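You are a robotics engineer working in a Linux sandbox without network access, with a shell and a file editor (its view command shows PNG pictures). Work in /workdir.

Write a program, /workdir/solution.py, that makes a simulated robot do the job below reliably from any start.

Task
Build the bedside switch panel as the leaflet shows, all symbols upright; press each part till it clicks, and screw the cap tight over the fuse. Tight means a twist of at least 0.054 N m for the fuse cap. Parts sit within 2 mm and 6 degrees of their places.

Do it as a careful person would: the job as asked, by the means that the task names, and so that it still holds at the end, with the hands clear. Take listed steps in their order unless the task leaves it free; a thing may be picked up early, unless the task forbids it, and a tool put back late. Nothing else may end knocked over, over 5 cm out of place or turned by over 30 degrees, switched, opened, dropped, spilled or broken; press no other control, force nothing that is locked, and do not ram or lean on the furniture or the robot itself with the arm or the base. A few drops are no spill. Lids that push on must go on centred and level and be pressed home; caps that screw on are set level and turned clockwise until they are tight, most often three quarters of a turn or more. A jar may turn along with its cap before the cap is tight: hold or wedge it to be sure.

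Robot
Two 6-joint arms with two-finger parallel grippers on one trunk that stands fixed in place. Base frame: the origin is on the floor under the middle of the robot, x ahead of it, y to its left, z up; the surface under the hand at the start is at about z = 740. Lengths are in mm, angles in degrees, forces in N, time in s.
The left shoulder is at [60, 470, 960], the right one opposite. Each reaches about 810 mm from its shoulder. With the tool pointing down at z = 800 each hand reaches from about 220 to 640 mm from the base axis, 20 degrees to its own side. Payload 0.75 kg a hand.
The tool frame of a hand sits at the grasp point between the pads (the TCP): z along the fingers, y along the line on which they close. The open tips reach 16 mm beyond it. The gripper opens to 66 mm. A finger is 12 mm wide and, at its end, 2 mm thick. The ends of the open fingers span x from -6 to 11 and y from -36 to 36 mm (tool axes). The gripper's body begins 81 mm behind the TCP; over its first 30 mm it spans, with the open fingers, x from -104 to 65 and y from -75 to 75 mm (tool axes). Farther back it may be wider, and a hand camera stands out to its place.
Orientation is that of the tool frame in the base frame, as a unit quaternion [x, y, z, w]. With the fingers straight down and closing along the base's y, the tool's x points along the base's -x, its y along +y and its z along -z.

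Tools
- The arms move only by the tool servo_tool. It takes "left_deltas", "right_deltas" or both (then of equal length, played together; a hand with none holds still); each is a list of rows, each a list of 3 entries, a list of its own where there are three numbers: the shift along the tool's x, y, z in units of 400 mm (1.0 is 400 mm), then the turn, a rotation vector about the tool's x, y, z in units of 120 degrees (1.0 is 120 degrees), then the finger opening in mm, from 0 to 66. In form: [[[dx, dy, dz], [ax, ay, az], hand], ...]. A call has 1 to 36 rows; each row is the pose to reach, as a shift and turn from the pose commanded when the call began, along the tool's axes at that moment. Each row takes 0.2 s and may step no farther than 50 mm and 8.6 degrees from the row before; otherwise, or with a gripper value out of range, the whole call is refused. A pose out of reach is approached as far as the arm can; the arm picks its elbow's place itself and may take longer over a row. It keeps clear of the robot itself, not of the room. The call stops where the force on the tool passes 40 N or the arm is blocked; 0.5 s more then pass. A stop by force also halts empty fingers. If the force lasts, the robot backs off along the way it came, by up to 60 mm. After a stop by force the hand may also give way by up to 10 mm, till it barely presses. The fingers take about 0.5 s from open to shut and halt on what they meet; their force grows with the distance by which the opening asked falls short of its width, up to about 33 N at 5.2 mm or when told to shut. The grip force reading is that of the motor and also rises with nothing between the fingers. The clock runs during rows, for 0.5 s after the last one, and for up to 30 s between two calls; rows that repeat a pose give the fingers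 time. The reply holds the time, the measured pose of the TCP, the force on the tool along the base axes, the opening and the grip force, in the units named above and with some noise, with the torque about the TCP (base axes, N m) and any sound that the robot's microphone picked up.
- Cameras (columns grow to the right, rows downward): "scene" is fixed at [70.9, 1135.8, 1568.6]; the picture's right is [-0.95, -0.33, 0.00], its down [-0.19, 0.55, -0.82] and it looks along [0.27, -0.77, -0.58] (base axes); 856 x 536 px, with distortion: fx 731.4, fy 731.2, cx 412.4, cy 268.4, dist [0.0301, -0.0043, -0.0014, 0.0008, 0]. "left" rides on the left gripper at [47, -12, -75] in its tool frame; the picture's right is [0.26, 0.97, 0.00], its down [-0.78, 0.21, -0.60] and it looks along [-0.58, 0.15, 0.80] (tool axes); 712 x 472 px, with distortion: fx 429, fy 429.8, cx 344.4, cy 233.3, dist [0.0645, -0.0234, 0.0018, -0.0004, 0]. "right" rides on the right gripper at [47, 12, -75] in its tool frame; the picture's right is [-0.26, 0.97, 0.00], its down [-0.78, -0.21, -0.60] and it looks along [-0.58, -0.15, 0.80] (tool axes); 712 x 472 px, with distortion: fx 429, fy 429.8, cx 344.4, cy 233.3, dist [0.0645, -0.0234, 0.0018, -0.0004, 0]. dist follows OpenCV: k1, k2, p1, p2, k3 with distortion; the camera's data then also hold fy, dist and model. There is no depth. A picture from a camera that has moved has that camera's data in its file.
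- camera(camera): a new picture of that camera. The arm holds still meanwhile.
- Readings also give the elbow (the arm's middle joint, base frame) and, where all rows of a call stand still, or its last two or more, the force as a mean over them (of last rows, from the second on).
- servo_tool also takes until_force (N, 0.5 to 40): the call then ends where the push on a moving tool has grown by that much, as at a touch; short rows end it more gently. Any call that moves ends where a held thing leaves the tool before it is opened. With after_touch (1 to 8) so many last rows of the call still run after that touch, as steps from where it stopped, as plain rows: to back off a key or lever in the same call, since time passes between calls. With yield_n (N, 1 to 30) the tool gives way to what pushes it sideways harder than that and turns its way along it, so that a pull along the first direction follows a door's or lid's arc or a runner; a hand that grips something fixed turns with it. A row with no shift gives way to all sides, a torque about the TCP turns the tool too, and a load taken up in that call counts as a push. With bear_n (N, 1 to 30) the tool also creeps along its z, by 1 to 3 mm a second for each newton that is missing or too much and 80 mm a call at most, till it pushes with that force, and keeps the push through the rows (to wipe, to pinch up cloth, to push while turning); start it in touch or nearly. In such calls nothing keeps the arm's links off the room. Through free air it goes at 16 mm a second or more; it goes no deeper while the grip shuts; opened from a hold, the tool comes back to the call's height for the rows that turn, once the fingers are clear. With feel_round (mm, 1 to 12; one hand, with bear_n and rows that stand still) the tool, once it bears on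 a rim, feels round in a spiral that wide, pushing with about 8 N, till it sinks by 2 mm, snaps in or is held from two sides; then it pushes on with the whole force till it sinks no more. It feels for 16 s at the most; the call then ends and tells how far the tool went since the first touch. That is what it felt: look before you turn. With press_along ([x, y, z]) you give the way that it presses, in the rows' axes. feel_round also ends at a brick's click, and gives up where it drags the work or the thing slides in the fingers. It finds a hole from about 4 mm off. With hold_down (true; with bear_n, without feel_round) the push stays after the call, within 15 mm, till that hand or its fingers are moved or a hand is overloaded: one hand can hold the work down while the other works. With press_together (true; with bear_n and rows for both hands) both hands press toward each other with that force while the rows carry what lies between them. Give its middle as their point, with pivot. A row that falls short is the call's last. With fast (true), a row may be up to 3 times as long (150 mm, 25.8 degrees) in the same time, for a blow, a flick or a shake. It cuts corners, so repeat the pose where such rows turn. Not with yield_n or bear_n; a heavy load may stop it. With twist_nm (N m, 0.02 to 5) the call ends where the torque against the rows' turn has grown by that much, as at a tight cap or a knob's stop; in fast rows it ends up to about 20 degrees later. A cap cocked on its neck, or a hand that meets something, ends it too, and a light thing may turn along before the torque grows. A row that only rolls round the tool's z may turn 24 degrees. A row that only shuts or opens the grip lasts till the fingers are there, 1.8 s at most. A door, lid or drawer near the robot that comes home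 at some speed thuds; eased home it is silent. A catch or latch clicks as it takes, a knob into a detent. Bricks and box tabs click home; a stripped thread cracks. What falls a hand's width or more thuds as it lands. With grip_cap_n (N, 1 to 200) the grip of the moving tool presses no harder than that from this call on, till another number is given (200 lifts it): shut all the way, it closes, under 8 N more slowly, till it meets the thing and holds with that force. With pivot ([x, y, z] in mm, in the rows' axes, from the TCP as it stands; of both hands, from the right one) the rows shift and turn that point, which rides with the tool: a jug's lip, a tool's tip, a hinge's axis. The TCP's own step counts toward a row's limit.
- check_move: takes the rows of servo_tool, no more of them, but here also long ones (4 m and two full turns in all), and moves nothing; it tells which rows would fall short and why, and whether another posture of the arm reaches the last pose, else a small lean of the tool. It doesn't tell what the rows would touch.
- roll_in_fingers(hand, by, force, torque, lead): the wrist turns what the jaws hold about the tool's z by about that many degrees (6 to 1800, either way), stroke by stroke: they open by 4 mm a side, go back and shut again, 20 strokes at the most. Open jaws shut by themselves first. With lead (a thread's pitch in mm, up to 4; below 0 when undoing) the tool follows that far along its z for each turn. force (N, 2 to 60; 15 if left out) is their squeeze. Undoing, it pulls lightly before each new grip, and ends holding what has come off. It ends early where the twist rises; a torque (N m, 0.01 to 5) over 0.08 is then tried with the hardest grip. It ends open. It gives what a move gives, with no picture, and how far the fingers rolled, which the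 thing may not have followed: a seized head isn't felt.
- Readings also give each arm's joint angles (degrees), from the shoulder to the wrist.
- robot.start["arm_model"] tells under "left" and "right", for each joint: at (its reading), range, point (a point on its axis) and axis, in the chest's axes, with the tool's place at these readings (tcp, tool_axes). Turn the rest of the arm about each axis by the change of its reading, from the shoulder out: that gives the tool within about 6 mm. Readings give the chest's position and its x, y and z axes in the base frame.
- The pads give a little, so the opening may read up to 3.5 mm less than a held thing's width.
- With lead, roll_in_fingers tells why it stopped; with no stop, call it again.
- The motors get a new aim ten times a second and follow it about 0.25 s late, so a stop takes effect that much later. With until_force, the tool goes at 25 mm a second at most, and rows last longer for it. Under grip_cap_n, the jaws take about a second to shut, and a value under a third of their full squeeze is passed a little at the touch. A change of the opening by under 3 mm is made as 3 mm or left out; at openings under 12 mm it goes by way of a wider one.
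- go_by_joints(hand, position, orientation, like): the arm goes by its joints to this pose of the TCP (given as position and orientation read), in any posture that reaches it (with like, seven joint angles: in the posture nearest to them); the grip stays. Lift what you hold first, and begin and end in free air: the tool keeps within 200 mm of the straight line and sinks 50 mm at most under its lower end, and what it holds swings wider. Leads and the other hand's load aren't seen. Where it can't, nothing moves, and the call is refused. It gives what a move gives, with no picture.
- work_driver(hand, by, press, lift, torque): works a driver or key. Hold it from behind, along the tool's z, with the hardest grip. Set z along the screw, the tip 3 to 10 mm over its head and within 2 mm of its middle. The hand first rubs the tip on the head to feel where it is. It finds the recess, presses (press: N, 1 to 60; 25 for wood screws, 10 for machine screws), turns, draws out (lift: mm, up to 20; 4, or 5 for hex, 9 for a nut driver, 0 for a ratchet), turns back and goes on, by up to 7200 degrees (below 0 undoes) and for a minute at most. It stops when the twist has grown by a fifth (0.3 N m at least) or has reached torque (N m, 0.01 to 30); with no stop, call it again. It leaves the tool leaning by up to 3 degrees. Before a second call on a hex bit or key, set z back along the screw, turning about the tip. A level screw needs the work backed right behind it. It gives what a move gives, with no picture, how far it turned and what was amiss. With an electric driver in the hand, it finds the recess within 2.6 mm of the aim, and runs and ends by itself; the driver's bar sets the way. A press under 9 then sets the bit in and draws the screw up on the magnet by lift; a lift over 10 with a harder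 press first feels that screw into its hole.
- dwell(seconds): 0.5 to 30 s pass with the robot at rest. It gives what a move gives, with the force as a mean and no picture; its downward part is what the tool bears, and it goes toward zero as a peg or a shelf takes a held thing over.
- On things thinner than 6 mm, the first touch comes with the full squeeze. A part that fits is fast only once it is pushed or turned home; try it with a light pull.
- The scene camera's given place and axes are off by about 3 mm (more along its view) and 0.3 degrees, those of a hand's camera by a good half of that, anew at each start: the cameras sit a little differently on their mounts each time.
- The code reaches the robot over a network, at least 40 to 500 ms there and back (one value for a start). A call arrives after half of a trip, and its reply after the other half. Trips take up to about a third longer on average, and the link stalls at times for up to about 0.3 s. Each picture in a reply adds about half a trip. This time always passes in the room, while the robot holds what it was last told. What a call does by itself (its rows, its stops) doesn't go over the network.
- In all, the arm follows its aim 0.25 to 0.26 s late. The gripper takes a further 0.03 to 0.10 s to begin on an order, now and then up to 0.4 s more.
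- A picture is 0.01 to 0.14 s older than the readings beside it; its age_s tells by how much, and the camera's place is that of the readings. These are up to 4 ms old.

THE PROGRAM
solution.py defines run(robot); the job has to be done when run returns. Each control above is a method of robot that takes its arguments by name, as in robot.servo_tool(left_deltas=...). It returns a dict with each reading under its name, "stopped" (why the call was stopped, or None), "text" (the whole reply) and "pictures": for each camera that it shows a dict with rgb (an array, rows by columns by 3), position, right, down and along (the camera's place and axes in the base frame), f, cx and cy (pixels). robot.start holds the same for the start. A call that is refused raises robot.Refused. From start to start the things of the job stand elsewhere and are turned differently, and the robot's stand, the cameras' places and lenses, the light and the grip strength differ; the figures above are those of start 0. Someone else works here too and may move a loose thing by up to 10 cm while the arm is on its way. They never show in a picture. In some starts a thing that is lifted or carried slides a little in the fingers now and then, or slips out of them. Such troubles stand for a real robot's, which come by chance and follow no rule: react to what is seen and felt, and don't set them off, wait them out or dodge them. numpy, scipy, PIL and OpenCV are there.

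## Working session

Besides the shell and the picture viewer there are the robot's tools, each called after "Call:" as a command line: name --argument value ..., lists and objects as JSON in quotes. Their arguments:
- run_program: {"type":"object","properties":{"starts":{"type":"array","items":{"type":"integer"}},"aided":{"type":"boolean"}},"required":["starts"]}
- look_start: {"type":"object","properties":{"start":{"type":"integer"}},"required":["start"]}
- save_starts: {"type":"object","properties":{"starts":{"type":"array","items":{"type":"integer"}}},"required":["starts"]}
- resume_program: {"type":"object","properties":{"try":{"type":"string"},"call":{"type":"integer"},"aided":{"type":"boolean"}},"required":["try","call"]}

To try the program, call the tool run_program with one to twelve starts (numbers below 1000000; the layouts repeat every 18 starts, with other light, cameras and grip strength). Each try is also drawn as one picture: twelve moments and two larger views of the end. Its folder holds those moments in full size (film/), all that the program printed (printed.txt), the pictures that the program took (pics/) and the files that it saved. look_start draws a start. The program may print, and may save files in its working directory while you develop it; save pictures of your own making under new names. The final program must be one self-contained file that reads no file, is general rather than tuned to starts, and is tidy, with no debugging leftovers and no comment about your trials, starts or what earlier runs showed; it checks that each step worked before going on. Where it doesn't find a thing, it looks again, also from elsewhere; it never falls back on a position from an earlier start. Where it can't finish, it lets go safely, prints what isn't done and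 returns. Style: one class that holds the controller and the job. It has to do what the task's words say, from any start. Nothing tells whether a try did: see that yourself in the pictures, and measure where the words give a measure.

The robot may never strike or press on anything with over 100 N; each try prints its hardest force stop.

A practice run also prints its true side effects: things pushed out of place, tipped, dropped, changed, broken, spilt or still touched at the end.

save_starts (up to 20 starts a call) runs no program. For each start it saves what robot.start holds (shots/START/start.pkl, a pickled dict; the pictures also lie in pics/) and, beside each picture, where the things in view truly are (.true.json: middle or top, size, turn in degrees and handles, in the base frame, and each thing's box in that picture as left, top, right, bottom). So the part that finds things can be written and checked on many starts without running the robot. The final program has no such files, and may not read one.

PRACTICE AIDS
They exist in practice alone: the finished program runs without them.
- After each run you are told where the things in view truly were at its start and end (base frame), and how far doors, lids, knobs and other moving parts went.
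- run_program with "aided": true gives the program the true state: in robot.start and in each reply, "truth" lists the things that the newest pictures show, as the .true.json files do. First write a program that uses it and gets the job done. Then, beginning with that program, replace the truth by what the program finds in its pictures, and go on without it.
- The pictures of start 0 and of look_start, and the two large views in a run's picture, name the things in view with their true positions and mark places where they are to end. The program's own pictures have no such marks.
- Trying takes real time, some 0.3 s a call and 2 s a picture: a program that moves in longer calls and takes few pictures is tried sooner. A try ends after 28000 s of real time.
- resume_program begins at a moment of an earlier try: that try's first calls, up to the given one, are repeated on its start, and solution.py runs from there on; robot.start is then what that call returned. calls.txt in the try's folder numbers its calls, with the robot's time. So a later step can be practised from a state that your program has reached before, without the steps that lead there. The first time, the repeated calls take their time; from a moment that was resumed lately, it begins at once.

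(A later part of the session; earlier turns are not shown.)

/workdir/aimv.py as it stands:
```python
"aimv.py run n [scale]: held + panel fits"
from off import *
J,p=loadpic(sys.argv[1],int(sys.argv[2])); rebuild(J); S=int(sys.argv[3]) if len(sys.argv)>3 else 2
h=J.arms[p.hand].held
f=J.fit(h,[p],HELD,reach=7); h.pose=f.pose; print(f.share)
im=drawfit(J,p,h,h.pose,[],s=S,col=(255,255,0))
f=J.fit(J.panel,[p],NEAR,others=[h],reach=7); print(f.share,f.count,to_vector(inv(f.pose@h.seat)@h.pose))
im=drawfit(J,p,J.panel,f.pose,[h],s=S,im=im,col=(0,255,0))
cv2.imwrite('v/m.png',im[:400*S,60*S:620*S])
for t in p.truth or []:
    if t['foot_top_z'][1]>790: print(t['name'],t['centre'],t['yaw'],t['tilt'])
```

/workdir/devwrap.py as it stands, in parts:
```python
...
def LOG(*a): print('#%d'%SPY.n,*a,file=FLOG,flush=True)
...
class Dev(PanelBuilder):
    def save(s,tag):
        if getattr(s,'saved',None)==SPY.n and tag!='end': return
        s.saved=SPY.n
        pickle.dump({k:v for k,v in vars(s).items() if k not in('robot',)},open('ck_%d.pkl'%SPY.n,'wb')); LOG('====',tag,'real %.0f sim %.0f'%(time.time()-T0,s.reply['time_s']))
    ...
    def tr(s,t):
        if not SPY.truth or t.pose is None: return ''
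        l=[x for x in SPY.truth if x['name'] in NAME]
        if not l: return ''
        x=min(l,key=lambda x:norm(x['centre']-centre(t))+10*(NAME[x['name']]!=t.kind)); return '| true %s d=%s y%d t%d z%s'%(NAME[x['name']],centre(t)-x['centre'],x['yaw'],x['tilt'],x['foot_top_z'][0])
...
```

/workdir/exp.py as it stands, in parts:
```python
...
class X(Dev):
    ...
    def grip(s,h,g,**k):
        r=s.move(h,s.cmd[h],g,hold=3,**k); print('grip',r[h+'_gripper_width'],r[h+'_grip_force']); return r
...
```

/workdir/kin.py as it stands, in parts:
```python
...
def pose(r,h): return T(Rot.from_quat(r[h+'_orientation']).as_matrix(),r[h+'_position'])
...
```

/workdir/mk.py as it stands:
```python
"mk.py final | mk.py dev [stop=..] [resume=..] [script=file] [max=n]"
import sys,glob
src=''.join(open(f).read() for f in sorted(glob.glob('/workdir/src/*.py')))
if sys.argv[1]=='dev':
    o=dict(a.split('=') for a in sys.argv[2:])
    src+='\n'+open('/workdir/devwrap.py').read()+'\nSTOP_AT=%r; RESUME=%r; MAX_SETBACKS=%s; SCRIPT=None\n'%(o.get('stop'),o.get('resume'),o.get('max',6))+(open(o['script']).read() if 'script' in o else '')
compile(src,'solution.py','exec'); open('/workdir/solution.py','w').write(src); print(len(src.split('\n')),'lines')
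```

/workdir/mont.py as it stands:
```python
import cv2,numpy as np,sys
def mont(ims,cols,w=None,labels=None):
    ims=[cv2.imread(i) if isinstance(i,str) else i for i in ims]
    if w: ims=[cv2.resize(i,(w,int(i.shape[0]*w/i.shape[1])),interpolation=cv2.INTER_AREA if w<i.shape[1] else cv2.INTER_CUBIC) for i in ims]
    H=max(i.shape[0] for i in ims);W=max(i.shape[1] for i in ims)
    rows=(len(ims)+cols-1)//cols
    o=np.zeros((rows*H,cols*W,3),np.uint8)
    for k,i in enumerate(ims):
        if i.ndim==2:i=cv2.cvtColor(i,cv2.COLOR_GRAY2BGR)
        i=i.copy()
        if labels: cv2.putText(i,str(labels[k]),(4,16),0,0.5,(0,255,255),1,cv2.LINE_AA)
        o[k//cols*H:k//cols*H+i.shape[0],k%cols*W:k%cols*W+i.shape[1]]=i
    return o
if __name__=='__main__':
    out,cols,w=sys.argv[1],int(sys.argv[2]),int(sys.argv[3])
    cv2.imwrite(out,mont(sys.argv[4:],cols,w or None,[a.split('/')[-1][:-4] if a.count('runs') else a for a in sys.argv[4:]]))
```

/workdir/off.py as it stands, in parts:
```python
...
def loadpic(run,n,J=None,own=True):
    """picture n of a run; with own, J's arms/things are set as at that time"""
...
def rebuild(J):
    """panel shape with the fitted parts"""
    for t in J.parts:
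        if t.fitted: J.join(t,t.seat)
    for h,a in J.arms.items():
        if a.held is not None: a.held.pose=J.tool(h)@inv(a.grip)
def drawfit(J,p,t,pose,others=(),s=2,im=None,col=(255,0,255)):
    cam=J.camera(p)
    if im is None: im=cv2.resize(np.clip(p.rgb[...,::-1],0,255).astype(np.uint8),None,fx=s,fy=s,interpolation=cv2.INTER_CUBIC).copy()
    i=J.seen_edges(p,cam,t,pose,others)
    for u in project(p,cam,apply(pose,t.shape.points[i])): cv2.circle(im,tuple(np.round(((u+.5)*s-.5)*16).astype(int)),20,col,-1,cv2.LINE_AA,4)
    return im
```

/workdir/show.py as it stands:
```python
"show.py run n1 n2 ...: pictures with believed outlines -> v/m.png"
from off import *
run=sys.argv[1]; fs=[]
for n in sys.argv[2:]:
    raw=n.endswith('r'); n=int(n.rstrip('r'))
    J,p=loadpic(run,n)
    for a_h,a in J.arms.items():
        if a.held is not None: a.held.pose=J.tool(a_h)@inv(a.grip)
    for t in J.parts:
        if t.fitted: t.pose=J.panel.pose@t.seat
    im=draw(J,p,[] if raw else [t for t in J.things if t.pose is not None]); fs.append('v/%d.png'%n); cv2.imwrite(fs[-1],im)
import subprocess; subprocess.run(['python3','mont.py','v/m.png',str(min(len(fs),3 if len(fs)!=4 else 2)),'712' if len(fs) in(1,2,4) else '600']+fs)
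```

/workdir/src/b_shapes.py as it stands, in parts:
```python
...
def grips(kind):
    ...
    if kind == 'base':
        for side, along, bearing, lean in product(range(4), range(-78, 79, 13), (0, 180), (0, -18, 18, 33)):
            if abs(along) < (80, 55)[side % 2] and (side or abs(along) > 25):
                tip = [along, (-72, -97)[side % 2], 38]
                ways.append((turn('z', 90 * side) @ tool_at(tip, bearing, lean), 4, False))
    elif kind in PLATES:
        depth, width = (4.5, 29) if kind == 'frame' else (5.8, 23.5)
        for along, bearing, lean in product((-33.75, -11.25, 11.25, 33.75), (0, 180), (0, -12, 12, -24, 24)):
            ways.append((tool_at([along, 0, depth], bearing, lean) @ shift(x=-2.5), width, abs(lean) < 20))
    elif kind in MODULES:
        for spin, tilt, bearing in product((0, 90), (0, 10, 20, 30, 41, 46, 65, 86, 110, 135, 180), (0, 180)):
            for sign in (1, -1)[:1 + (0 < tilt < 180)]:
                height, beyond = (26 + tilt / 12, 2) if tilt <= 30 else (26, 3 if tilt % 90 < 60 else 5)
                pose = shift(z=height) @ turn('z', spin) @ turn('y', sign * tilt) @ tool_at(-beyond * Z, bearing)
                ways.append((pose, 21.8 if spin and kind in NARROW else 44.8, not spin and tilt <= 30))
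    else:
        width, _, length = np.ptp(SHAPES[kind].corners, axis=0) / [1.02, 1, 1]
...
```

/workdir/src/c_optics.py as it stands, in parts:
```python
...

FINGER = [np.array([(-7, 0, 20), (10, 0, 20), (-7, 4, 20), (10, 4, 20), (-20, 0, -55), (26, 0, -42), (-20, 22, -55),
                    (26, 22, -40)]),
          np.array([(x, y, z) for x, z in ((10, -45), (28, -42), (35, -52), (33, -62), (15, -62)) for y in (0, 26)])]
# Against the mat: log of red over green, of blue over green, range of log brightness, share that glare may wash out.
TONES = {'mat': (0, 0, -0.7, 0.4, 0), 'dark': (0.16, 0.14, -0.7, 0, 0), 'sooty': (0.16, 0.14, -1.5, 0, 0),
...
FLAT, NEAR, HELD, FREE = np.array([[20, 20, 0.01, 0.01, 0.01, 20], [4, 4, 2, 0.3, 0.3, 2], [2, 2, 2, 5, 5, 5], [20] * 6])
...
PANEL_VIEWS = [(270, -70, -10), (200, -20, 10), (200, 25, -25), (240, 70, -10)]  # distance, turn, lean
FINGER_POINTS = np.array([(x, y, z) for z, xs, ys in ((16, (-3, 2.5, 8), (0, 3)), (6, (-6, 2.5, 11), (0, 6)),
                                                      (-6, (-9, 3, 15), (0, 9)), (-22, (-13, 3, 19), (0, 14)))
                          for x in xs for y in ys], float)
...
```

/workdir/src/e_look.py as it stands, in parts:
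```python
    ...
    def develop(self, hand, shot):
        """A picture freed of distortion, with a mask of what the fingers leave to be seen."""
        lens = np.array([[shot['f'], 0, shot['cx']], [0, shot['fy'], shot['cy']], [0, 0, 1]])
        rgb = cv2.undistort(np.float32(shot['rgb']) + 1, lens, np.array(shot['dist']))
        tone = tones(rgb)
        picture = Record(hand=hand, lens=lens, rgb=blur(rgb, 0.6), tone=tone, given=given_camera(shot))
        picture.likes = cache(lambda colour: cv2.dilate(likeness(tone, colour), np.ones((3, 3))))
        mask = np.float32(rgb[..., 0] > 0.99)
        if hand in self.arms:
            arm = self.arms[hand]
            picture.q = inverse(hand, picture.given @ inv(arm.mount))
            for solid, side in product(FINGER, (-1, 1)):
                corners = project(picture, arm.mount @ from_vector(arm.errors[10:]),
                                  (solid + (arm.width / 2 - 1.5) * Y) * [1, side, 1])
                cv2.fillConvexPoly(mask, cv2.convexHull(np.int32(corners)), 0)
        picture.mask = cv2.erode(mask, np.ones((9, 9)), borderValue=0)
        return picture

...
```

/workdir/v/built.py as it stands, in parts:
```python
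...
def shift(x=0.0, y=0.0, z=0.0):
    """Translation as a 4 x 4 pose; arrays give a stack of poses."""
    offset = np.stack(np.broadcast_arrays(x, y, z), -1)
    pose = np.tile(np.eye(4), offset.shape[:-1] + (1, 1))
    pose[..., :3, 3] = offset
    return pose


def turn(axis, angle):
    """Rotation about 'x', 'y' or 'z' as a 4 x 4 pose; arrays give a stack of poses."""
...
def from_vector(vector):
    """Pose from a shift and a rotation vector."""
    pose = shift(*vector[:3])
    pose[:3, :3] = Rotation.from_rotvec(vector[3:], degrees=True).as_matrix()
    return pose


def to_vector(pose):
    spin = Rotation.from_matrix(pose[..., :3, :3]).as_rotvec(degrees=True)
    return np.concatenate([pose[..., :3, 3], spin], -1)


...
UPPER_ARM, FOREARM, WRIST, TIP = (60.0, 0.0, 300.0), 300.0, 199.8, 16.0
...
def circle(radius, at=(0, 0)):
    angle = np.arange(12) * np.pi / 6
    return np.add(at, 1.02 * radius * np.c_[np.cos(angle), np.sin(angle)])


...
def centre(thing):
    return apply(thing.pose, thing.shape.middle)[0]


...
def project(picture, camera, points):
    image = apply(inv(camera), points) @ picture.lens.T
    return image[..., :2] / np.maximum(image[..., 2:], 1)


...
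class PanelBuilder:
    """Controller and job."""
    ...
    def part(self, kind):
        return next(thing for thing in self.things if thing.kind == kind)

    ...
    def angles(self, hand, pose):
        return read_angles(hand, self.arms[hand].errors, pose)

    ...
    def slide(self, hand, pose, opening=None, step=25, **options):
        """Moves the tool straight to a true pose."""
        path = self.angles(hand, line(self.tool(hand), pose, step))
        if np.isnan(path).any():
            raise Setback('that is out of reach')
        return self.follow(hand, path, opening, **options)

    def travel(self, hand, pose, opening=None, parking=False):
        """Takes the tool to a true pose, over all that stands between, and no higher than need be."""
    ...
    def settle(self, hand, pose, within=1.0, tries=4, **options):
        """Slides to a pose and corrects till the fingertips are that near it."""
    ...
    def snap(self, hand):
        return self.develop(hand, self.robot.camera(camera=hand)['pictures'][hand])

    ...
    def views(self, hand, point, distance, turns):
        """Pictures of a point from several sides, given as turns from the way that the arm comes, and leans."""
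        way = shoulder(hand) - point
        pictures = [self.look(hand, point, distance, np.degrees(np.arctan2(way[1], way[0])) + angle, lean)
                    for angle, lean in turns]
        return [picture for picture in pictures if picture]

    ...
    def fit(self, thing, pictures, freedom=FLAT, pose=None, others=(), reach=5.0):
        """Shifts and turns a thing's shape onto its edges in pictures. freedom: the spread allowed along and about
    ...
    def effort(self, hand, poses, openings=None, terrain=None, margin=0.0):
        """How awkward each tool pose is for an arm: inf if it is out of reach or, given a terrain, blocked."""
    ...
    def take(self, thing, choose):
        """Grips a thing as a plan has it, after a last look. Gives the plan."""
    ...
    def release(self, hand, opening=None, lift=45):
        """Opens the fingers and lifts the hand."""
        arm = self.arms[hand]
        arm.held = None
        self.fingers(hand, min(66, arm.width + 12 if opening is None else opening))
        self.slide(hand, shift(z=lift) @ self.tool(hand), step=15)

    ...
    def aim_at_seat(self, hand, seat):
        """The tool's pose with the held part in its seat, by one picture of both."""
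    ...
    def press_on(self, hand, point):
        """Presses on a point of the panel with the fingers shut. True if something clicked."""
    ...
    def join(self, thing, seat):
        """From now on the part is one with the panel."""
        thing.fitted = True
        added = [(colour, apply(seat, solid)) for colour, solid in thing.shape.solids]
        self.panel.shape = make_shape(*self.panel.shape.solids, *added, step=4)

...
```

Call:
resume_program --try "023_start0" --call 725 --aided true

```text
start 0: the program ran to its end; ended at 1495 s after 20 calls; force stops 0; side effects: sp cover is still touched; picture: runs/024_start0/film.png
truly, at the start (base frame, mm): switch panel base middle [566.0, 102.0, 766.0], turned -100.0 degrees; fuse middle [440.0, -208.0, 756.0], turned -90.0 degrees; grid frame middle [620.0, 347.0, 745.0], turned 82.0 degrees; light switch middle [448.0, 296.0, 751.0], turned 116.0 degrees; light switch middle [478.0, -90.0, 751.0], turned -23.0 degrees; lamp switch middle [363.0, 426.0, 751.0], turned -50.0 degrees; cooling switch middle [443.0, 369.0, 751.0], turned -157.0 degrees; fan regulator middle [380.0, -105.0, 761.0], turned -169.0 degrees; socket module middle [401.0, 129.0, 755.0], turned -27.0 degrees; charger module middle [412.0, -307.0, 751.0], turned 31.0 degrees; privacy switch middle [437.0, 455.0, 751.0], turned 90.0 degrees; housekeeping switch middle [373.0, 18.0, 751.0], turned 93.0 degrees; fuse holder middle [321.0, 174.0, 751.0], turned -169.0 degrees; fuse cap middle [300.0, -131.0, 749.0], turned -77.0 degrees; cover plate middle [613.0, -189.0, 745.0], turned 89.0 degrees; regulator knob middle [486.0, -315.0, 747.0], turned 172.0 degrees
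truly, at the end (base frame, mm): switch panel base middle [390.0, 12.0, 766.0], turned -102.0 degrees; grid frame middle [390.0, 12.0, 793.0], turned -101.0 degrees; light switch middle [431.0, 38.0, 795.0], turned -101.0 degrees; light switch middle [436.0, 60.0, 795.0], turned -102.0 degrees; lamp switch middle [427.0, 16.0, 795.0], turned -101.0 degrees; cooling switch middle [423.0, -6.0, 795.0], turned -101.0 degrees; fan regulator middle [416.0, -39.0, 798.0], turned -101.0 degrees; socket module middle [365.0, 63.0, 793.0], turned -102.0 degrees; charger module middle [358.0, 30.0, 793.0], turned -102.0 degrees; privacy switch middle [354.0, 8.0, 795.0], turned -101.0 degrees; housekeeping switch middle [349.0, -14.0, 795.0], turned -102.0 degrees; fuse holder middle [345.0, -36.0, 795.0], turned -101.0 degrees; fuse cap middle [300.0, -131.0, 749.0], turned -77.0 degrees; cover plate middle [389.0, 12.0, 816.0], turned 78.0 degrees; fuse block middle [396.0, -208.0, 745.0], turned -90.0 degrees; pickle pot middle [424.0, 567.0, 759.0], turned -90.0 degrees
```

```bash
cd /workdir; cat runs/024_start0/log.txt | cut -c1-200; ls runs/024_start0/d
```

```text
#725   plan cover right lean 12 q [20.0 64.0 43.0 11.0 68.0 107.0] -> None 0.3s
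#728   observe cover True 0.87/122 [609.2 -190.7 0.0] y89.0 t0.0  moved 0.1 0.0 | true cover d=[-3.8 -1.7 -0.2] y89 t0 z740.0
#728   plan cover right lean 12 q [20.0 64.0 43.0 11.0 68.0 107.0] -> None 0.4s
#734 grip [-39.9 -0.0 21.1 -178.6 -0.0 -18.5] [-36.6 0.1 5.5 1.0]
#735 ==== hover real 13 sim 1482
#736   hold cover w 23.0 0.97/35 [1.4 -1.2 1.2 -0.1 0.4 -0.3] | true cover d=[-4.0 -0.6 0.4] y79 t1 z825.0
#736   aim 0.64/189 panel moved [0.8 -0.5 0.6 -0.0 0.0 -0.3]
#736 seen [-1.2 2.3 32.4 0.2 0.9 0.5]
#737     slide push 0 miss [-0.5 -1.3 -0.4] F [1.2 1.1 2.6] w 23.0
#738     slide push 0 miss [0.2 -1.0 -1.1] F [-5.4 -7.5 -0.5] w 23.0
#739     slide push 0 miss [0.7 -0.2 -0.8] F [4.8 6.9 -3.5] w 23.0
#740     slide push 0 miss [0.1 -0.7 -0.8] F [-0.4 -1.1 -3.5] w 23.0
#741     slide push 0 miss [0.4 -0.4 -1.9] F [0.7 1.5 1.7] w 23.0
#742     slide push 0 miss [-0.5 -0.5 -2.3] F [3.7 4.8 -5.4] w 23.0
#743     slide push 0 miss [-0.1 -1.3 -1.9] F [2.1 3.2 -5.9] w 23.0
#744     slide push 0 miss [-0.4 -0.5 -1.4] F [2.6 5.0 -4.9] w 23.0
#745   hold cover w 23.0 0.96/35 [-1.0 1.1 0.2 -0.1 -0.2 -0.1] | true cover d=[-3.9 -1.2 -0.0] y78 t0 z810.0
#745   aim 0.64/172 panel moved [0.4 0.1 0.9 -0.0 0.0 -0.4]
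#745 seen [0.8 1.6 16.6 0.4 0.0 0.4]
#745 ==== low real 23 sim 1494
#745 ==== end real 23 sim 1494
0728.pkl
0728.png
0736.pkl
0736.png
0745.pkl
0745.png
```

```bash
cd /workdir; python3 show.py 024_start0 736 745r; cp v/m.png v/a.png; python3 aimv.py 024_start0 745 2 >/dev/null
```

```text
(no output)
```

View /workdir/v/a.png

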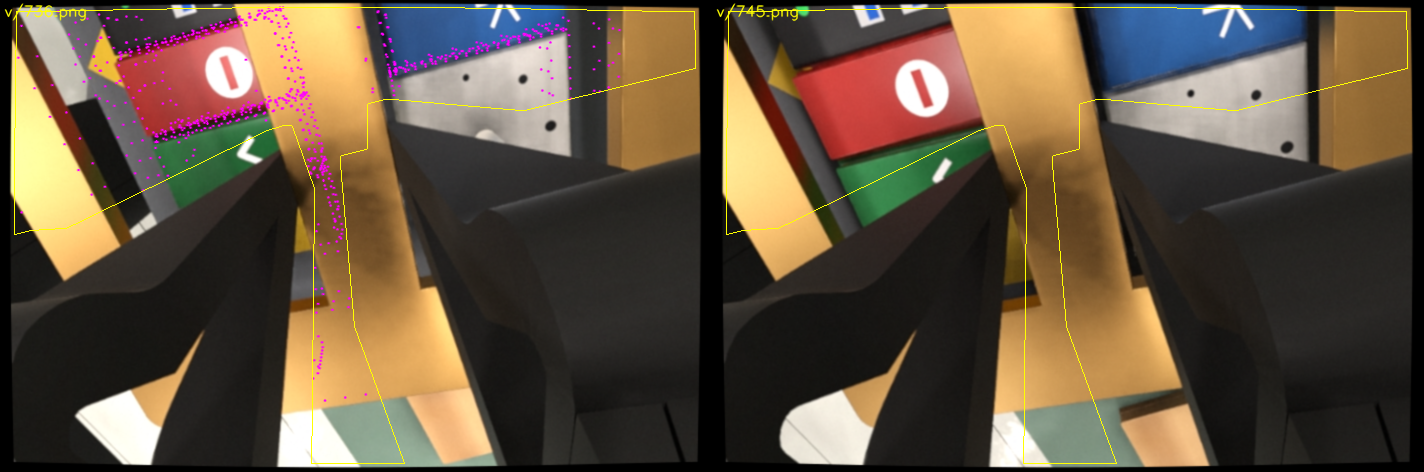

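View /workdir/v/m.png

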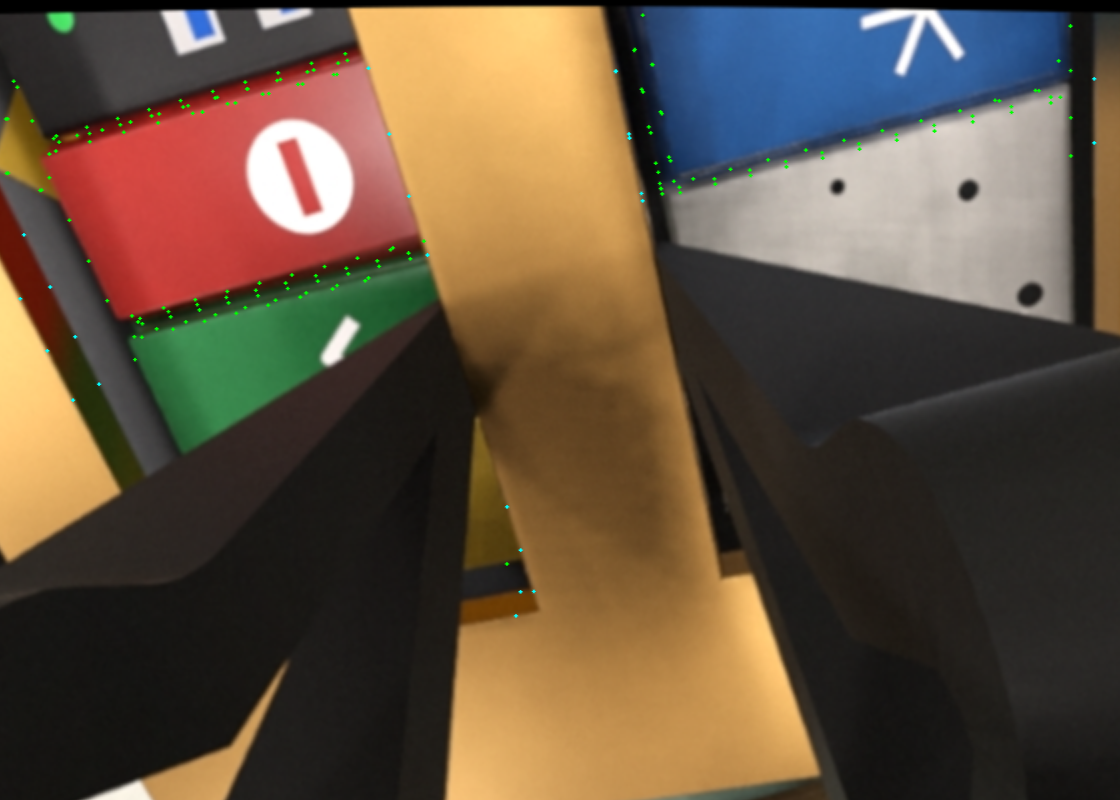

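```bash
cd /workdir; cat > s1.py <<'EOF'
def SCRIPT(J):
    t=J.part('cover'); R=J.panel.pose[:3,:3]; J.heard.clear(); hand='right'; arm=J.arms[hand]
    seat=t.seat@turn('z',180)
    tool=J.aim_at_seat(hand,seat)
    def rel(): return R.T@((J.tool(hand)-tool)@[0,0,TIP,1])[:3]
    J.settle(hand,shift(z=16)@tool,0.6,3,step=4)
    for h in (13,11,9,7,5):
        PanelBuilder.slide(J,hand,shift(z=h)@tool,step=4,push=0.1); LOG(h,rel(),R.T@arm.force)
    J.aim_at_seat(hand,seat); LOG('seen',to_vector(inv(J.lastfit.pose@seat)@t.pose))
    J.release(hand,arm.width+8,lift=70); t.pose=J.panel.pose@seat
    J.snap(hand); LOG(J.tr(t))
    J.save('released')
    LOG(J.press_on(hand,[0,0,63.2]))
    J.views(hand,centre(J.panel),230,[(0,-10)]); LOG(J.tr(t))
EOF
python3 mk.py dev resume=024_start0/ck_745.pkl script=s1.py
```

```text
1577 lines
```

Call:
resume_program --try "024_start0" --call 745 --aided true

```text
start 0: the program ran to its end; ended at 1528 s after 22 calls; force stops 0; side effects: none; picture: runs/025_start0/film.png
truly, at the start (base frame, mm): switch panel base middle [566.0, 102.0, 766.0], turned -100.0 degrees; fuse middle [440.0, -208.0, 756.0], turned -90.0 degrees; grid frame middle [620.0, 347.0, 745.0], turned 82.0 degrees; light switch middle [448.0, 296.0, 751.0], turned 116.0 degrees; light switch middle [478.0, -90.0, 751.0], turned -23.0 degrees; lamp switch middle [363.0, 426.0, 751.0], turned -50.0 degrees; cooling switch middle [443.0, 369.0, 751.0], turned -157.0 degrees; fan regulator middle [380.0, -105.0, 761.0], turned -169.0 degrees; socket module middle [401.0, 129.0, 755.0], turned -27.0 degrees; charger module middle [412.0, -307.0, 751.0], turned 31.0 degrees; privacy switch middle [437.0, 455.0, 751.0], turned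 90.0 degrees; housekeeping switch middle [373.0, 18.0, 751.0], turned 93.0 degrees; fuse holder middle [321.0, 174.0, 751.0], turned -169.0 degrees; fuse cap middle [300.0, -131.0, 749.0], turned -77.0 degrees; cover plate middle [613.0, -189.0, 745.0], turned 89.0 degrees; regulator knob middle [486.0, -315.0, 747.0], turned 172.0 degrees
truly, at the end (base frame, mm): switch panel base middle [390.0, 12.0, 766.0], turned -102.0 degrees; grid frame middle [390.0, 12.0, 793.0], turned -102.0 degrees; light switch middle [431.0, 38.0, 795.0], turned -102.0 degrees; light switch middle [436.0, 60.0, 795.0], turned -102.0 degrees; lamp switch middle [427.0, 16.0, 795.0], turned -101.0 degrees; cooling switch middle [422.0, -6.0, 795.0], turned -101.0 degrees; fan regulator middle [415.0, -39.0, 798.0], turned -101.0 degrees; socket module middle [365.0, 63.0, 793.0], turned -102.0 degrees; charger module middle [358.0, 30.0, 793.0], turned -102.0 degrees; privacy switch middle [353.0, 8.0, 795.0], turned -101.0 degrees; housekeeping switch middle [349.0, -14.0, 795.0], turned -102.0 degrees; fuse holder middle [344.0, -36.0, 795.0], turned -102.0 degrees; fuse cap middle [300.0, -131.0, 749.0], turned -77.0 degrees; cover plate middle [390.0, 12.0, 799.0], turned 78.0 degrees; fuse block middle [396.0, -208.0, 745.0], turned -90.0 degrees; pickle pot middle [424.0, 567.0, 759.0], turned -90.0 degrees
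```

```bash
cd /workdir; cat runs/025_start0/log.txt | cut -c1-200; ls runs/025_start0/d
```

```text
#746   hold cover w 23.0 0.97/36 [-0.4 0.0 0.1 -0.0 0.0 0.1] | true cover d=[-3.9 -0.9 0.1] y78 t0 z811.0
#746   aim 0.63/173 panel moved [-0.0 -0.1 0.9 -0.1 0.0 0.0]
#747     slide push 0 miss [-0.4 1.3 0.5] F [7.5 9.5 -4.4] w 23.0
#748     slide push 0 miss [0.2 -0.1 0.0] F [5.2 6.7 -3.5] w 23.0
#749 13 [-0.5 0.1 13.7] [5.0 -1.5 1.6]
#750 11 [-1.4 0.8 12.6] [1.3 -1.4 1.0]
#751 9 [-0.6 0.2 10.3] [-1.8 1.1 4.7]
#752 7 [-0.5 0.2 10.3] [6.9 -3.1 4.1]
#753 5 [-1.7 0.8 10.5] [3.0 -0.8 7.5]
#754   hold cover w 23.0 0.81/35 [0.5 -0.3 -0.5 0.0 0.1 -0.0] | true cover d=[-4.3 -1.2 0.4] y78 t1 z803.0
#754   aim 0.61/180 panel moved [-0.2 0.3 0.7 -0.0 0.1 -0.0]
#754 seen [1.2 -0.8 10.3 -0.4 -0.4 0.1]
#757 | true cover d=[-3.4 -2.1 -1.6] y79 t0 z795.0
#757 ==== released real 15 sim 1509
#761     slide push 2 miss [0.6 -0.8 3.3] F [0.7 -0.2 13.8] w 0.0
#762     slide push 9 miss [0.6 -0.8 3.1] F [-7.6 -11.5 17.2] w 0.0
#763     heard: snap
#763     slide push 16 miss [0.1 -1.1 2.2] F [0.5 0.7 26.8] w 0.0
#765 True
#767 | true cover d=[-3.4 -2.1 -0.6] y78 t0 z794.0
#767 ==== end real 25 sim 1527
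0746.pkl
0746.png
0754.pkl
0754.png
0757.pkl
0757.png
0767.pkl
0767.png
```

```bash
cd /workdir; cat > s1.py <<'EOF'
def SCRIPT(J):
    c=J.part('cover'); J.join(c,c.seat); J.save('cover in')
    t=J.part('fuse'); R=J.panel.pose[:3,:3]; J.heard.clear()
    plan=J.take(t,lambda:J.plan(t)); hand=plan.hand; arm=J.arms[hand]
    LOG('grip',to_vector(arm.grip),arm.grip@[0,0,TIP,1])
    J.snap(hand)
    J.slide(hand,shift(z=15)@J.tool(hand),step=3)
    seats = J.seats(t, np.eye(4)); poses = J.panel.pose @ seats @ arm.grip
    seat = seats[np.nanargmin(J.effort(hand, poses) + abs(J.angles(hand, poses) - arm.q).sum(-1) / 1000)]
    J.travel(hand,shift(z=32)@J.panel.pose@seat@arm.grip); J.save('hover')
    tool=J.aim_at_seat(hand,seat); LOG('seen',to_vector(inv(J.lastfit.pose@seat)@t.pose))
    J.settle(hand,shift(z=23)@tool,0.6,4,step=4)
    tool=J.aim_at_seat(hand,seat); LOG('seen',to_vector(inv(J.lastfit.pose@seat)@t.pose))
    J.save('low')
EOF
python3 mk.py dev resume=025_start0/ck_767.pkl script=s1.py
```

```text
1577 lines
```

Call:
resume_program --try "025_start0" --call 767 --aided true

```text
start 0: the program ran to its end; ended at 1549 s after 13 calls; force stops 0; side effects: sp link is still touched; picture: runs/026_start0/film.png
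truly, at the start (base frame, mm): switch panel base middle [566.0, 102.0, 766.0], turned -100.0 degrees; fuse middle [440.0, -208.0, 756.0], turned -90.0 degrees; grid frame middle [620.0, 347.0, 745.0], turned 82.0 degrees; light switch middle [448.0, 296.0, 751.0], turned 116.0 degrees; light switch middle [478.0, -90.0, 751.0], turned -23.0 degrees; lamp switch middle [363.0, 426.0, 751.0], turned -50.0 degrees; cooling switch middle [443.0, 369.0, 751.0], turned -157.0 degrees; fan regulator middle [380.0, -105.0, 761.0], turned -169.0 degrees; socket module middle [401.0, 129.0, 755.0], turned -27.0 degrees; charger module middle [412.0, -307.0, 751.0], turned 31.0 degrees; privacy switch middle [437.0, 455.0, 751.0], turned 90.0 degrees; housekeeping switch middle [373.0, 18.0, 751.0], turned 93.0 degrees; fuse holder middle [321.0, 174.0, 751.0], turned -169.0 degrees; fuse cap middle [300.0, -131.0, 749.0], turned -77.0 degrees; cover plate middle [613.0, -189.0, 745.0], turned 89.0 degrees; regulator knob middle [486.0, -315.0, 747.0], turned 172.0 degrees
truly, at the end (base frame, mm): switch panel base middle [390.0, 12.0, 766.0], turned -102.0 degrees; fuse middle [345.0, -36.0, 830.0], turned -79.0 degrees; grid frame middle [390.0, 12.0, 793.0], turned -102.0 degrees; light switch middle [431.0, 38.0, 795.0], turned -102.0 degrees; light switch middle [436.0, 60.0, 795.0], turned -102.0 degrees; lamp switch middle [427.0, 16.0, 795.0], turned -101.0 degrees; cooling switch middle [422.0, -6.0, 795.0], turned -101.0 degrees; fan regulator middle [415.0, -39.0, 798.0], turned -101.0 degrees; socket module middle [365.0, 63.0, 793.0], turned -102.0 degrees; charger module middle [358.0, 30.0, 793.0], turned -102.0 degrees; privacy switch middle [353.0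, 8.0, 795.0], turned -101.0 degrees; housekeeping switch middle [349.0, -14.0, 795.0], turned -102.0 degrees; fuse holder middle [344.0, -36.0, 795.0], turned -102.0 degrees; fuse cap middle [300.0, -131.0, 749.0], turned -77.0 degrees; cover plate middle [390.0, 12.0, 799.0], turned 78.0 degrees; fuse block middle [397.0, -208.0, 745.0], turned -90.0 degrees
```

```bash
cd /workdir; cat runs/026_start0/log.txt | cut -c1-200; ls runs/026_start0/d
```

```text
#767   plan fuse right lean 12 q [30.0 34.0 98.0 15.0 43.0 -81.0] -> None 0.1s
#769   observe block True 0.96/32 [391.3 -209.6 0.0] y-90.0 t0.0  moved 0.7 0.2 | true block d=[-4.7 -1.6 0.0] y-90 t0 z740.0
#769   observe fuse True 0.96/32 [435.2 -209.7 4.0] y-90.0 t0.0  moved 0.7 69.7 | true fuse d=[-4.8 -1.7 0.5] y-90 t0 z744.0
#769   plan fuse right lean 12 q [30.0 34.0 99.0 15.0 42.0 -77.0] -> None 0.0s
#773 grip [0.8 -1.4 33.6 -149.9 86.2 16.3] [-0.9 1.6 18.0 1.0]
#775     slide push 0 miss [-2.1 -0.5 0.8] F [0.0 -0.8 -5.2] w 3.7
#776 ==== hover real 11 sim 1544
#777   hold fuse w 3.7 0.55/16 [0.0 -0.0 0.0 0.0 0.0 -0.0] | true fuse d=[-5.2 -1.7 0.0] y-79 t0 z828.0
#777   aim 0.80/307 panel moved [-0.8 -1.0 0.9 -0.1 0.1 0.7]
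#777 seen [-0.7 0.5 33.0 0.2 -0.4 -0.6]
#778     slide push 0 miss [2.7 1.4 2.0] F [0.5 0.9 2.7] w 3.7
#779     slide push 0 miss [0.1 -0.1 -0.2] F [-0.3 -0.3 1.7] w 3.7
#780   hold fuse w 3.7 0.31/17 [0.0 -0.0 0.0 0.0 0.0 -0.0] | true fuse d=[-4.6 -1.4 -0.2] y-79 t0 z818.0
#780   aim 0.79/242 panel moved [0.1 0.1 0.7 -0.1 0.0 0.0]
#780 seen [-0.1 -0.0 22.9 -0.2 -0.2 -0.1]
#780 ==== low real 16 sim 1548
#780 ==== end real 16 sim 1548
0769.pkl
0769.png
0774.pkl
0774.png
0777.pkl
0777.png
0780.pkl
0780.png
```

```bash
cd /workdir; python3 show.py 026_start0 769 774r 777r 780r
```

```text
(no output)
```

View /workdir/v/m.png

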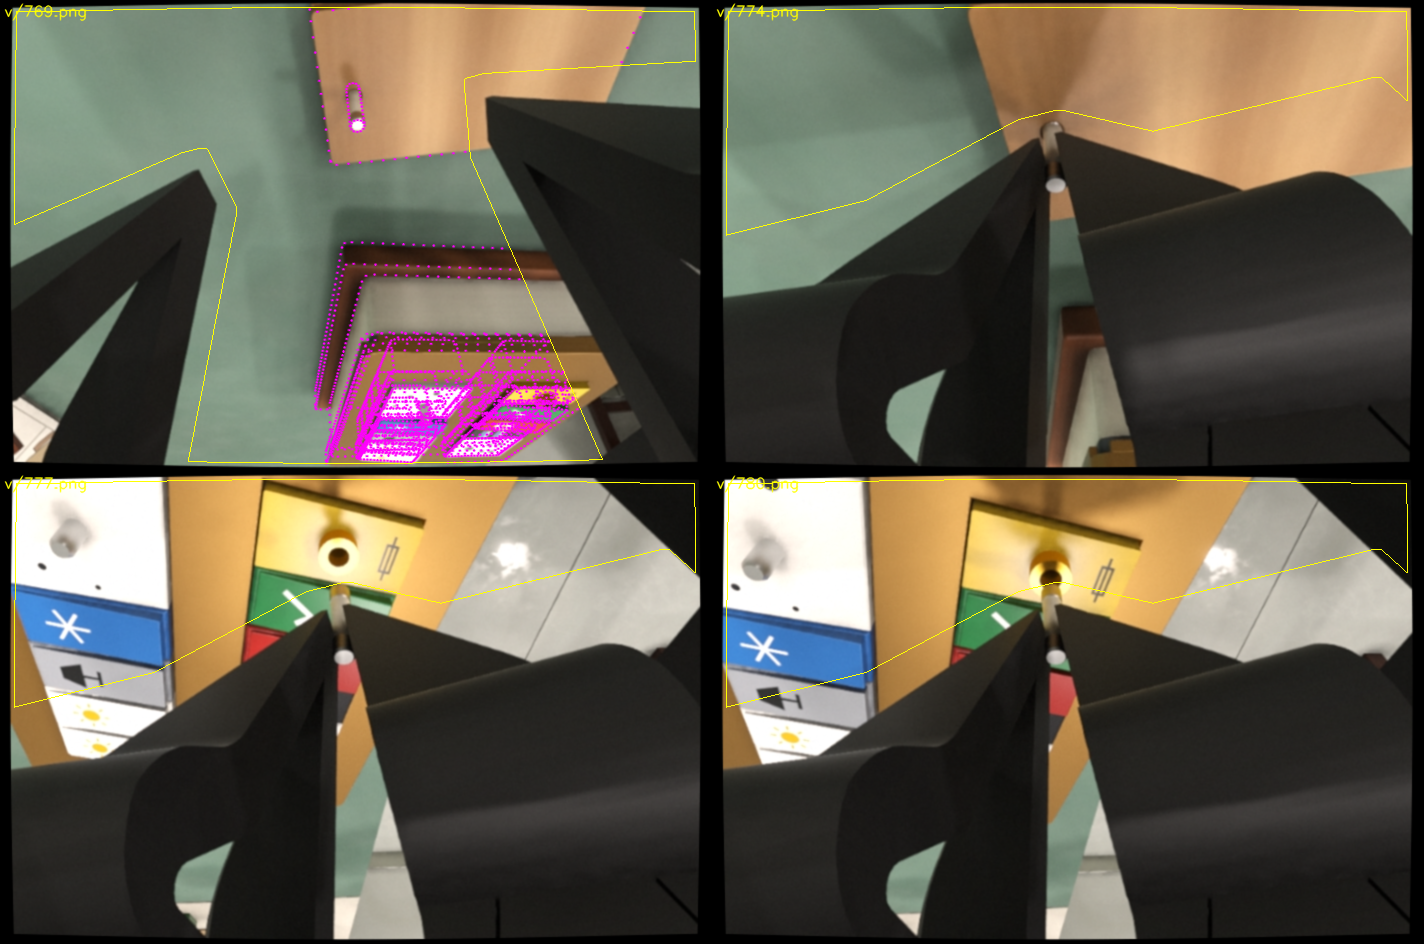

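```bash
cd /workdir; cat > t.py <<'EOF'
from off import *
F=[np.array([(-6, 0, 16), (6, 0, 16), (-6, 2, 16), (6, 2, 16), (-20, 0, -55), (24, 0, -42), (-20, 20, -55), (24, 20, -40)]),
   np.array([(x, y, z) for x, z in ((10, -45), (28, -42), (35, -52), (33, -62), (15, -62)) for y in (3, 26)])]
fs=[]
for run,n in (('026_start0',774),('024_start0',745),('021_start0',685),('026_start0',769)):
    J,p=loadpic(run,n); arm=J.arms[p.hand]; print(p.hand,arm.width,arm.errors[10:])
    im=np.uint8(np.clip(p.rgb[...,::-1]/255,0,1)**.55*255).copy()
    for solid,side in product(F,(-1,1)):
        c=project(p,arm.mount@from_vector(arm.errors[10:]),(solid+arm.width/2*Y)*[1,side,1])
        cv2.polylines(im,[cv2.convexHull(np.int32(c))],True,(0,255,255))
        for u in c: cv2.circle(im,tuple(np.int32(u)),2,(0,0,255),-1)
    fs.append(im)
cv2.imwrite('v/m.png',np.vstack([np.hstack(fs[:2]),np.hstack(fs[2:])]))
EOF
python3 t.py
```

```text
right 3.7 [ 0.03 -0.23  2.02 -0.16  0.16  0.12]
right 23.0 [ 0.03 -0.23  2.02 -0.16  0.16  0.12]
left 43.8 [ 0.84  1.14 -0.84 -0.31  0.02  0.02]
right 65.9 [ 0.03 -0.23  2.02 -0.16  0.16  0.12]
```

View /workdir/v/m.png

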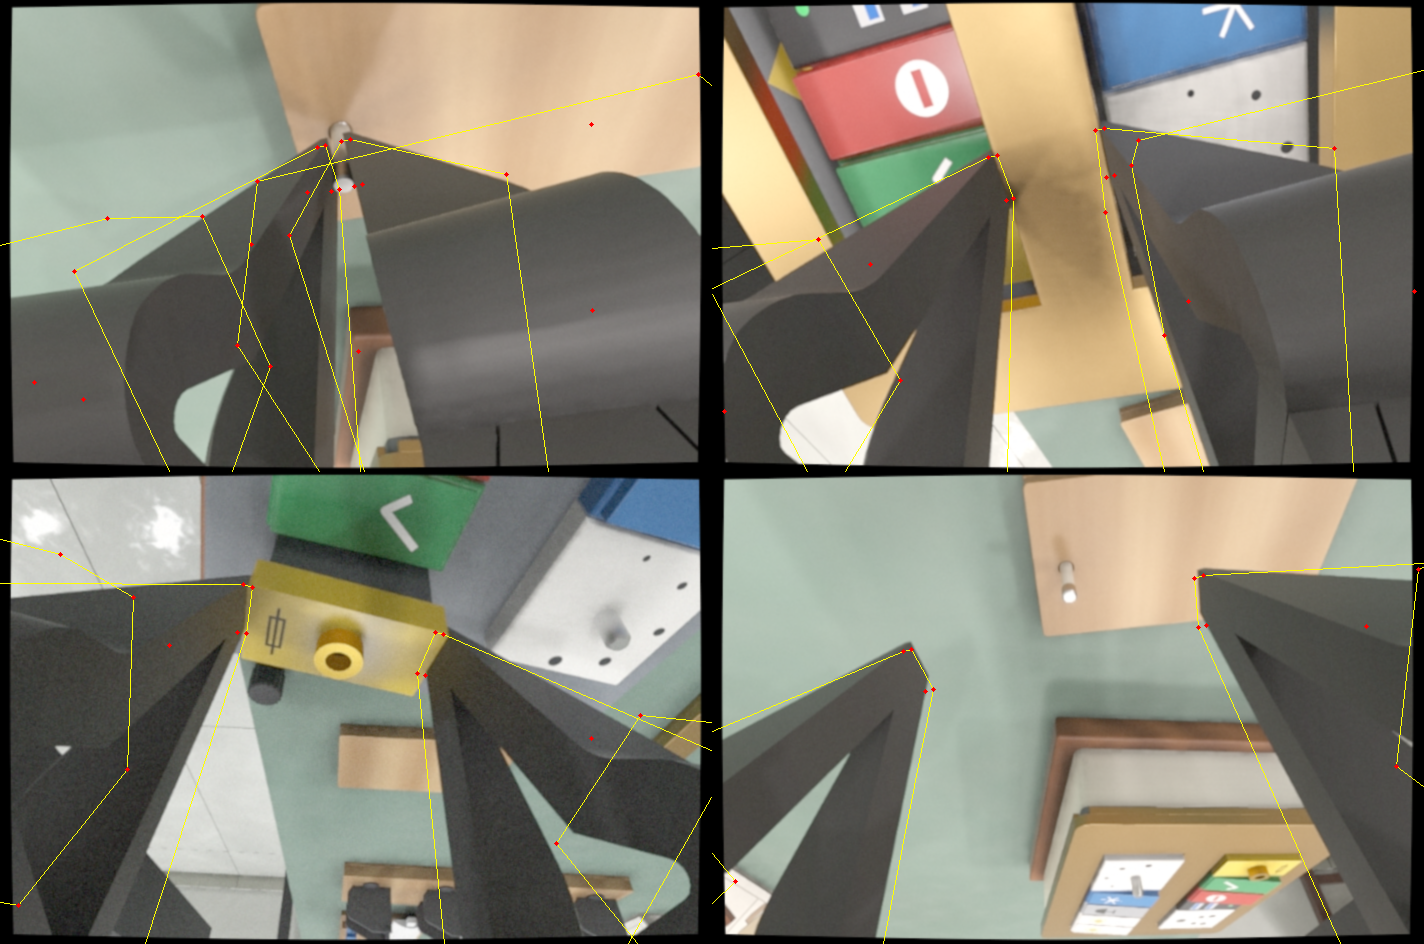

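```bash
cd /workdir; cat > t.py <<'EOF'
from off import *
from scipy.optimize import minimize
def solids(v):
    a=np.array([(-6.5,v[0],16),(v[1],v[0],16),(-6.5,v[0]+2,16),(v[1],v[0]+2,16),(v[2],v[3],-55),(v[4],v[5],-42),(v[2],20,-55),(v[4],v[6],-42)])
    b=np.array([(v[7]+v[9]*np.cos(t),y,v[8]+v[9]*np.sin(t)) for t in np.arange(8)*np.pi/4 for y in (v[10],v[11])])
    return a,b
D=[]
for run,n in (('026_start0',774),('026_start0',777),('024_start0',745),('021_start0',685),('026_start0',769),('020_start0',182),):
    if not glob.glob(f'runs/{run}/d/{n:04d}.png'): continue
    J,p=loadpic(run,n); arm=J.arms[p.hand]
    dark=(p.rgb.max(2)<75)&(p.rgb.min(2)>2)
    dark=cv2.morphologyEx(np.uint8(dark),cv2.MORPH_CLOSE,np.ones((25,25)))*(p.rgb.min(2)>2)
    D.append((p,arm,dark,p.rgb.min(2)>2))
def mask(v,p,arm):
    m=np.zeros(p.mask.shape,np.uint8)
    for solid,side in product(solids(v),(-1,1)):
        c=project(p,arm.mount@from_vector(arm.errors[10:]),(solid+arm.width/2*Y)*[1,side,1])
        cv2.fillConvexPoly(m,cv2.convexHull(np.int32(np.clip(c,-3000,3000)*8)),255,cv2.LINE_AA,3)
    return m/255.
def cost(v): 
    return sum((((m:=mask(v,p,arm))*(1-d)+2*(1-m)*d)*ok)[60:].sum() for p,arm,d,ok in D)/1e4
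v=np.array([.8,7,-20,2,24,2,20,24,-52,9,3,28.])
r=minimize(cost,v,method='Powell',options=dict(maxfev=900,xtol=.05,ftol=1e-3,direc=np.eye(12)*1.0),bounds=[(a-b,a+b) for a,b in zip(v,[1,2,6,3,6,3,8,8,8,6,4,15])]); v=r.x; print(cost(v),v)
fs=[]
for p,arm,d,ok in D[:1]+D[2:5]:
    im=np.uint8(np.clip(p.rgb[...,::-1]/255,0,1)**.55*255).copy()
    c,_=cv2.findContours(np.uint8(mask(v,p,arm)>.5),cv2.RETR_LIST,cv2.CHAIN_APPROX_SIMPLE); cv2.drawContours(im,c,-1,(0,255,255)); fs.append(im)
cv2.imwrite('v/m.png',np.vstack([np.hstack(fs[:2]),np.hstack(fs[2:])]))
EOF
python3 t.py
```

```text
20.431375294117647 [  0.85   7.55 -20.74   2.5   20.66   1.09  25.17  18.47 -53.46  10.67   3.48  35.88]
```

View /workdir/v/m.png

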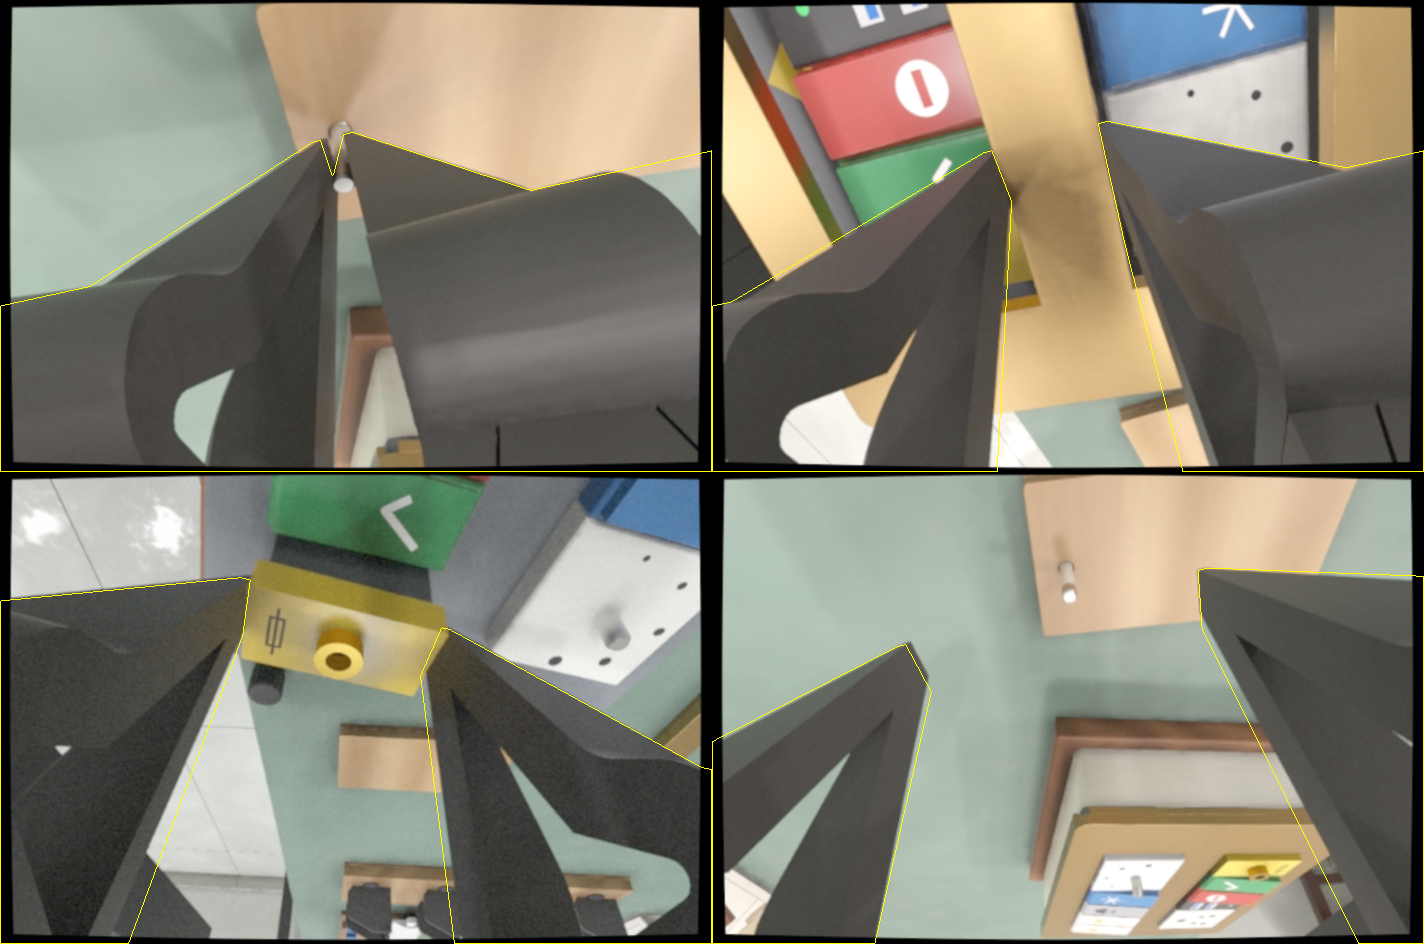

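```bash
cd /workdir; python3 - <<'EOF'
import re
s=open('src/c_optics.py').read()
a=s.index('FINGER = ['); b=s.index('# Against the mat')
s=s[:a]+'''FINGER = [np.array([(-7, 0.8, 16), (8, 0.8, 16), (-7, 3, 16), (8, 3, 16), (-21, 4, -55), (21, 5, -42), (-21, 20, -55),
                    (21, 26, -42)]),
          np.array([(18.5 + x, y, z - 53.5) for x, z in circle(10.7) for y in (6, 36)])]
'''+s[b:]
s=s.replace("((16, (-3, 2.5, 8), (0, 3)), (6, (-6, 2.5, 11), (0, 6)),","((16, (-6, 0.5, 7), (0, 3)), (6, (-8, 1, 11), (0, 6)),").replace("(-6, (-9, 3, 15), (0, 9)), (-22, (-13, 3, 19), (0, 14))","(-6, (-11, 2, 15), (0, 9)), (-22, (-14, 2, 19), (0, 14))")
open('src/c_optics.py','w').write(s)
s=open('src/e_look.py').read()
s=s.replace("mask = np.float32(rgb[..., 0] > 0.99)","picture.mask = cv2.erode(np.float32(rgb[..., 0] > 0.99), np.ones((9, 9)), borderValue=0)")
s=s.replace("(solid + (arm.width / 2 - 1.5) * Y)","(solid + arm.width / 2 * Y)").replace("cv2.fillConvexPoly(mask,","cv2.fillConvexPoly(picture.mask,")
s=s.replace("        picture.mask = cv2.erode(mask, np.ones((9, 9)), borderValue=0)\n","            if not arm.held:\n                picture.mask = cv2.erode(picture.mask, np.ones((21, 21)))\n")
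open('src/e_look.py','w').write(s)
s=open('src/b_shapes.py').read()
s=s.replace(" @ shift(x=-2.5), width",", width")
open('src/b_shapes.py','w').write(s)
s=open('src/l_job.py').read()
s=s.replace(" @ shift(x=-2.5)","")
open('src/l_job.py','w').write(s)
EOF
cat > t.py <<'EOF'
from off import *
fs=[]
for n in (774,777,780):
    J,p=loadpic('026_start0',n); rebuild(J); h=J.arms[p.hand].held
    f=J.fit(h,[p],HELD,reach=7); print(f.share,f.count,to_vector(inv(h.pose)@f.pose), (f.pose[:3,3]-h.pose[:3,3]))
    S=5
    im=drawfit(J,p,h,h.pose,[],s=S,col=(255,0,255)); im=drawfit(J,p,h,f.pose,[],s=S,im=im,col=(255,255,0))
    c,_=cv2.findContours(cv2.resize(p.mask,None,fx=S,fy=S).astype(np.uint8),cv2.RETR_LIST,cv2.CHAIN_APPROX_SIMPLE); cv2.drawContours(im,c,-1,(0,255,255))
    fs.append(im[50*S:210*S,295*S:385*S])
cv2.imwrite('v/m.png',np.hstack(fs))
EOF
python3 t.py
```

```text
0.5508353 25 [ 0.18  0.6   0.31 -1.17 -1.56 -0.05] [0.41 0.47 0.31]
0.77316934 23 [ 0.61  0.56 -0.05 -0.59  0.32  0.46] [ 0.71  0.42 -0.05]
0.84359396 22 [ 0.1   0.35  0.49 -0.43 -0.01  0.56] [0.16 0.32 0.49]
```

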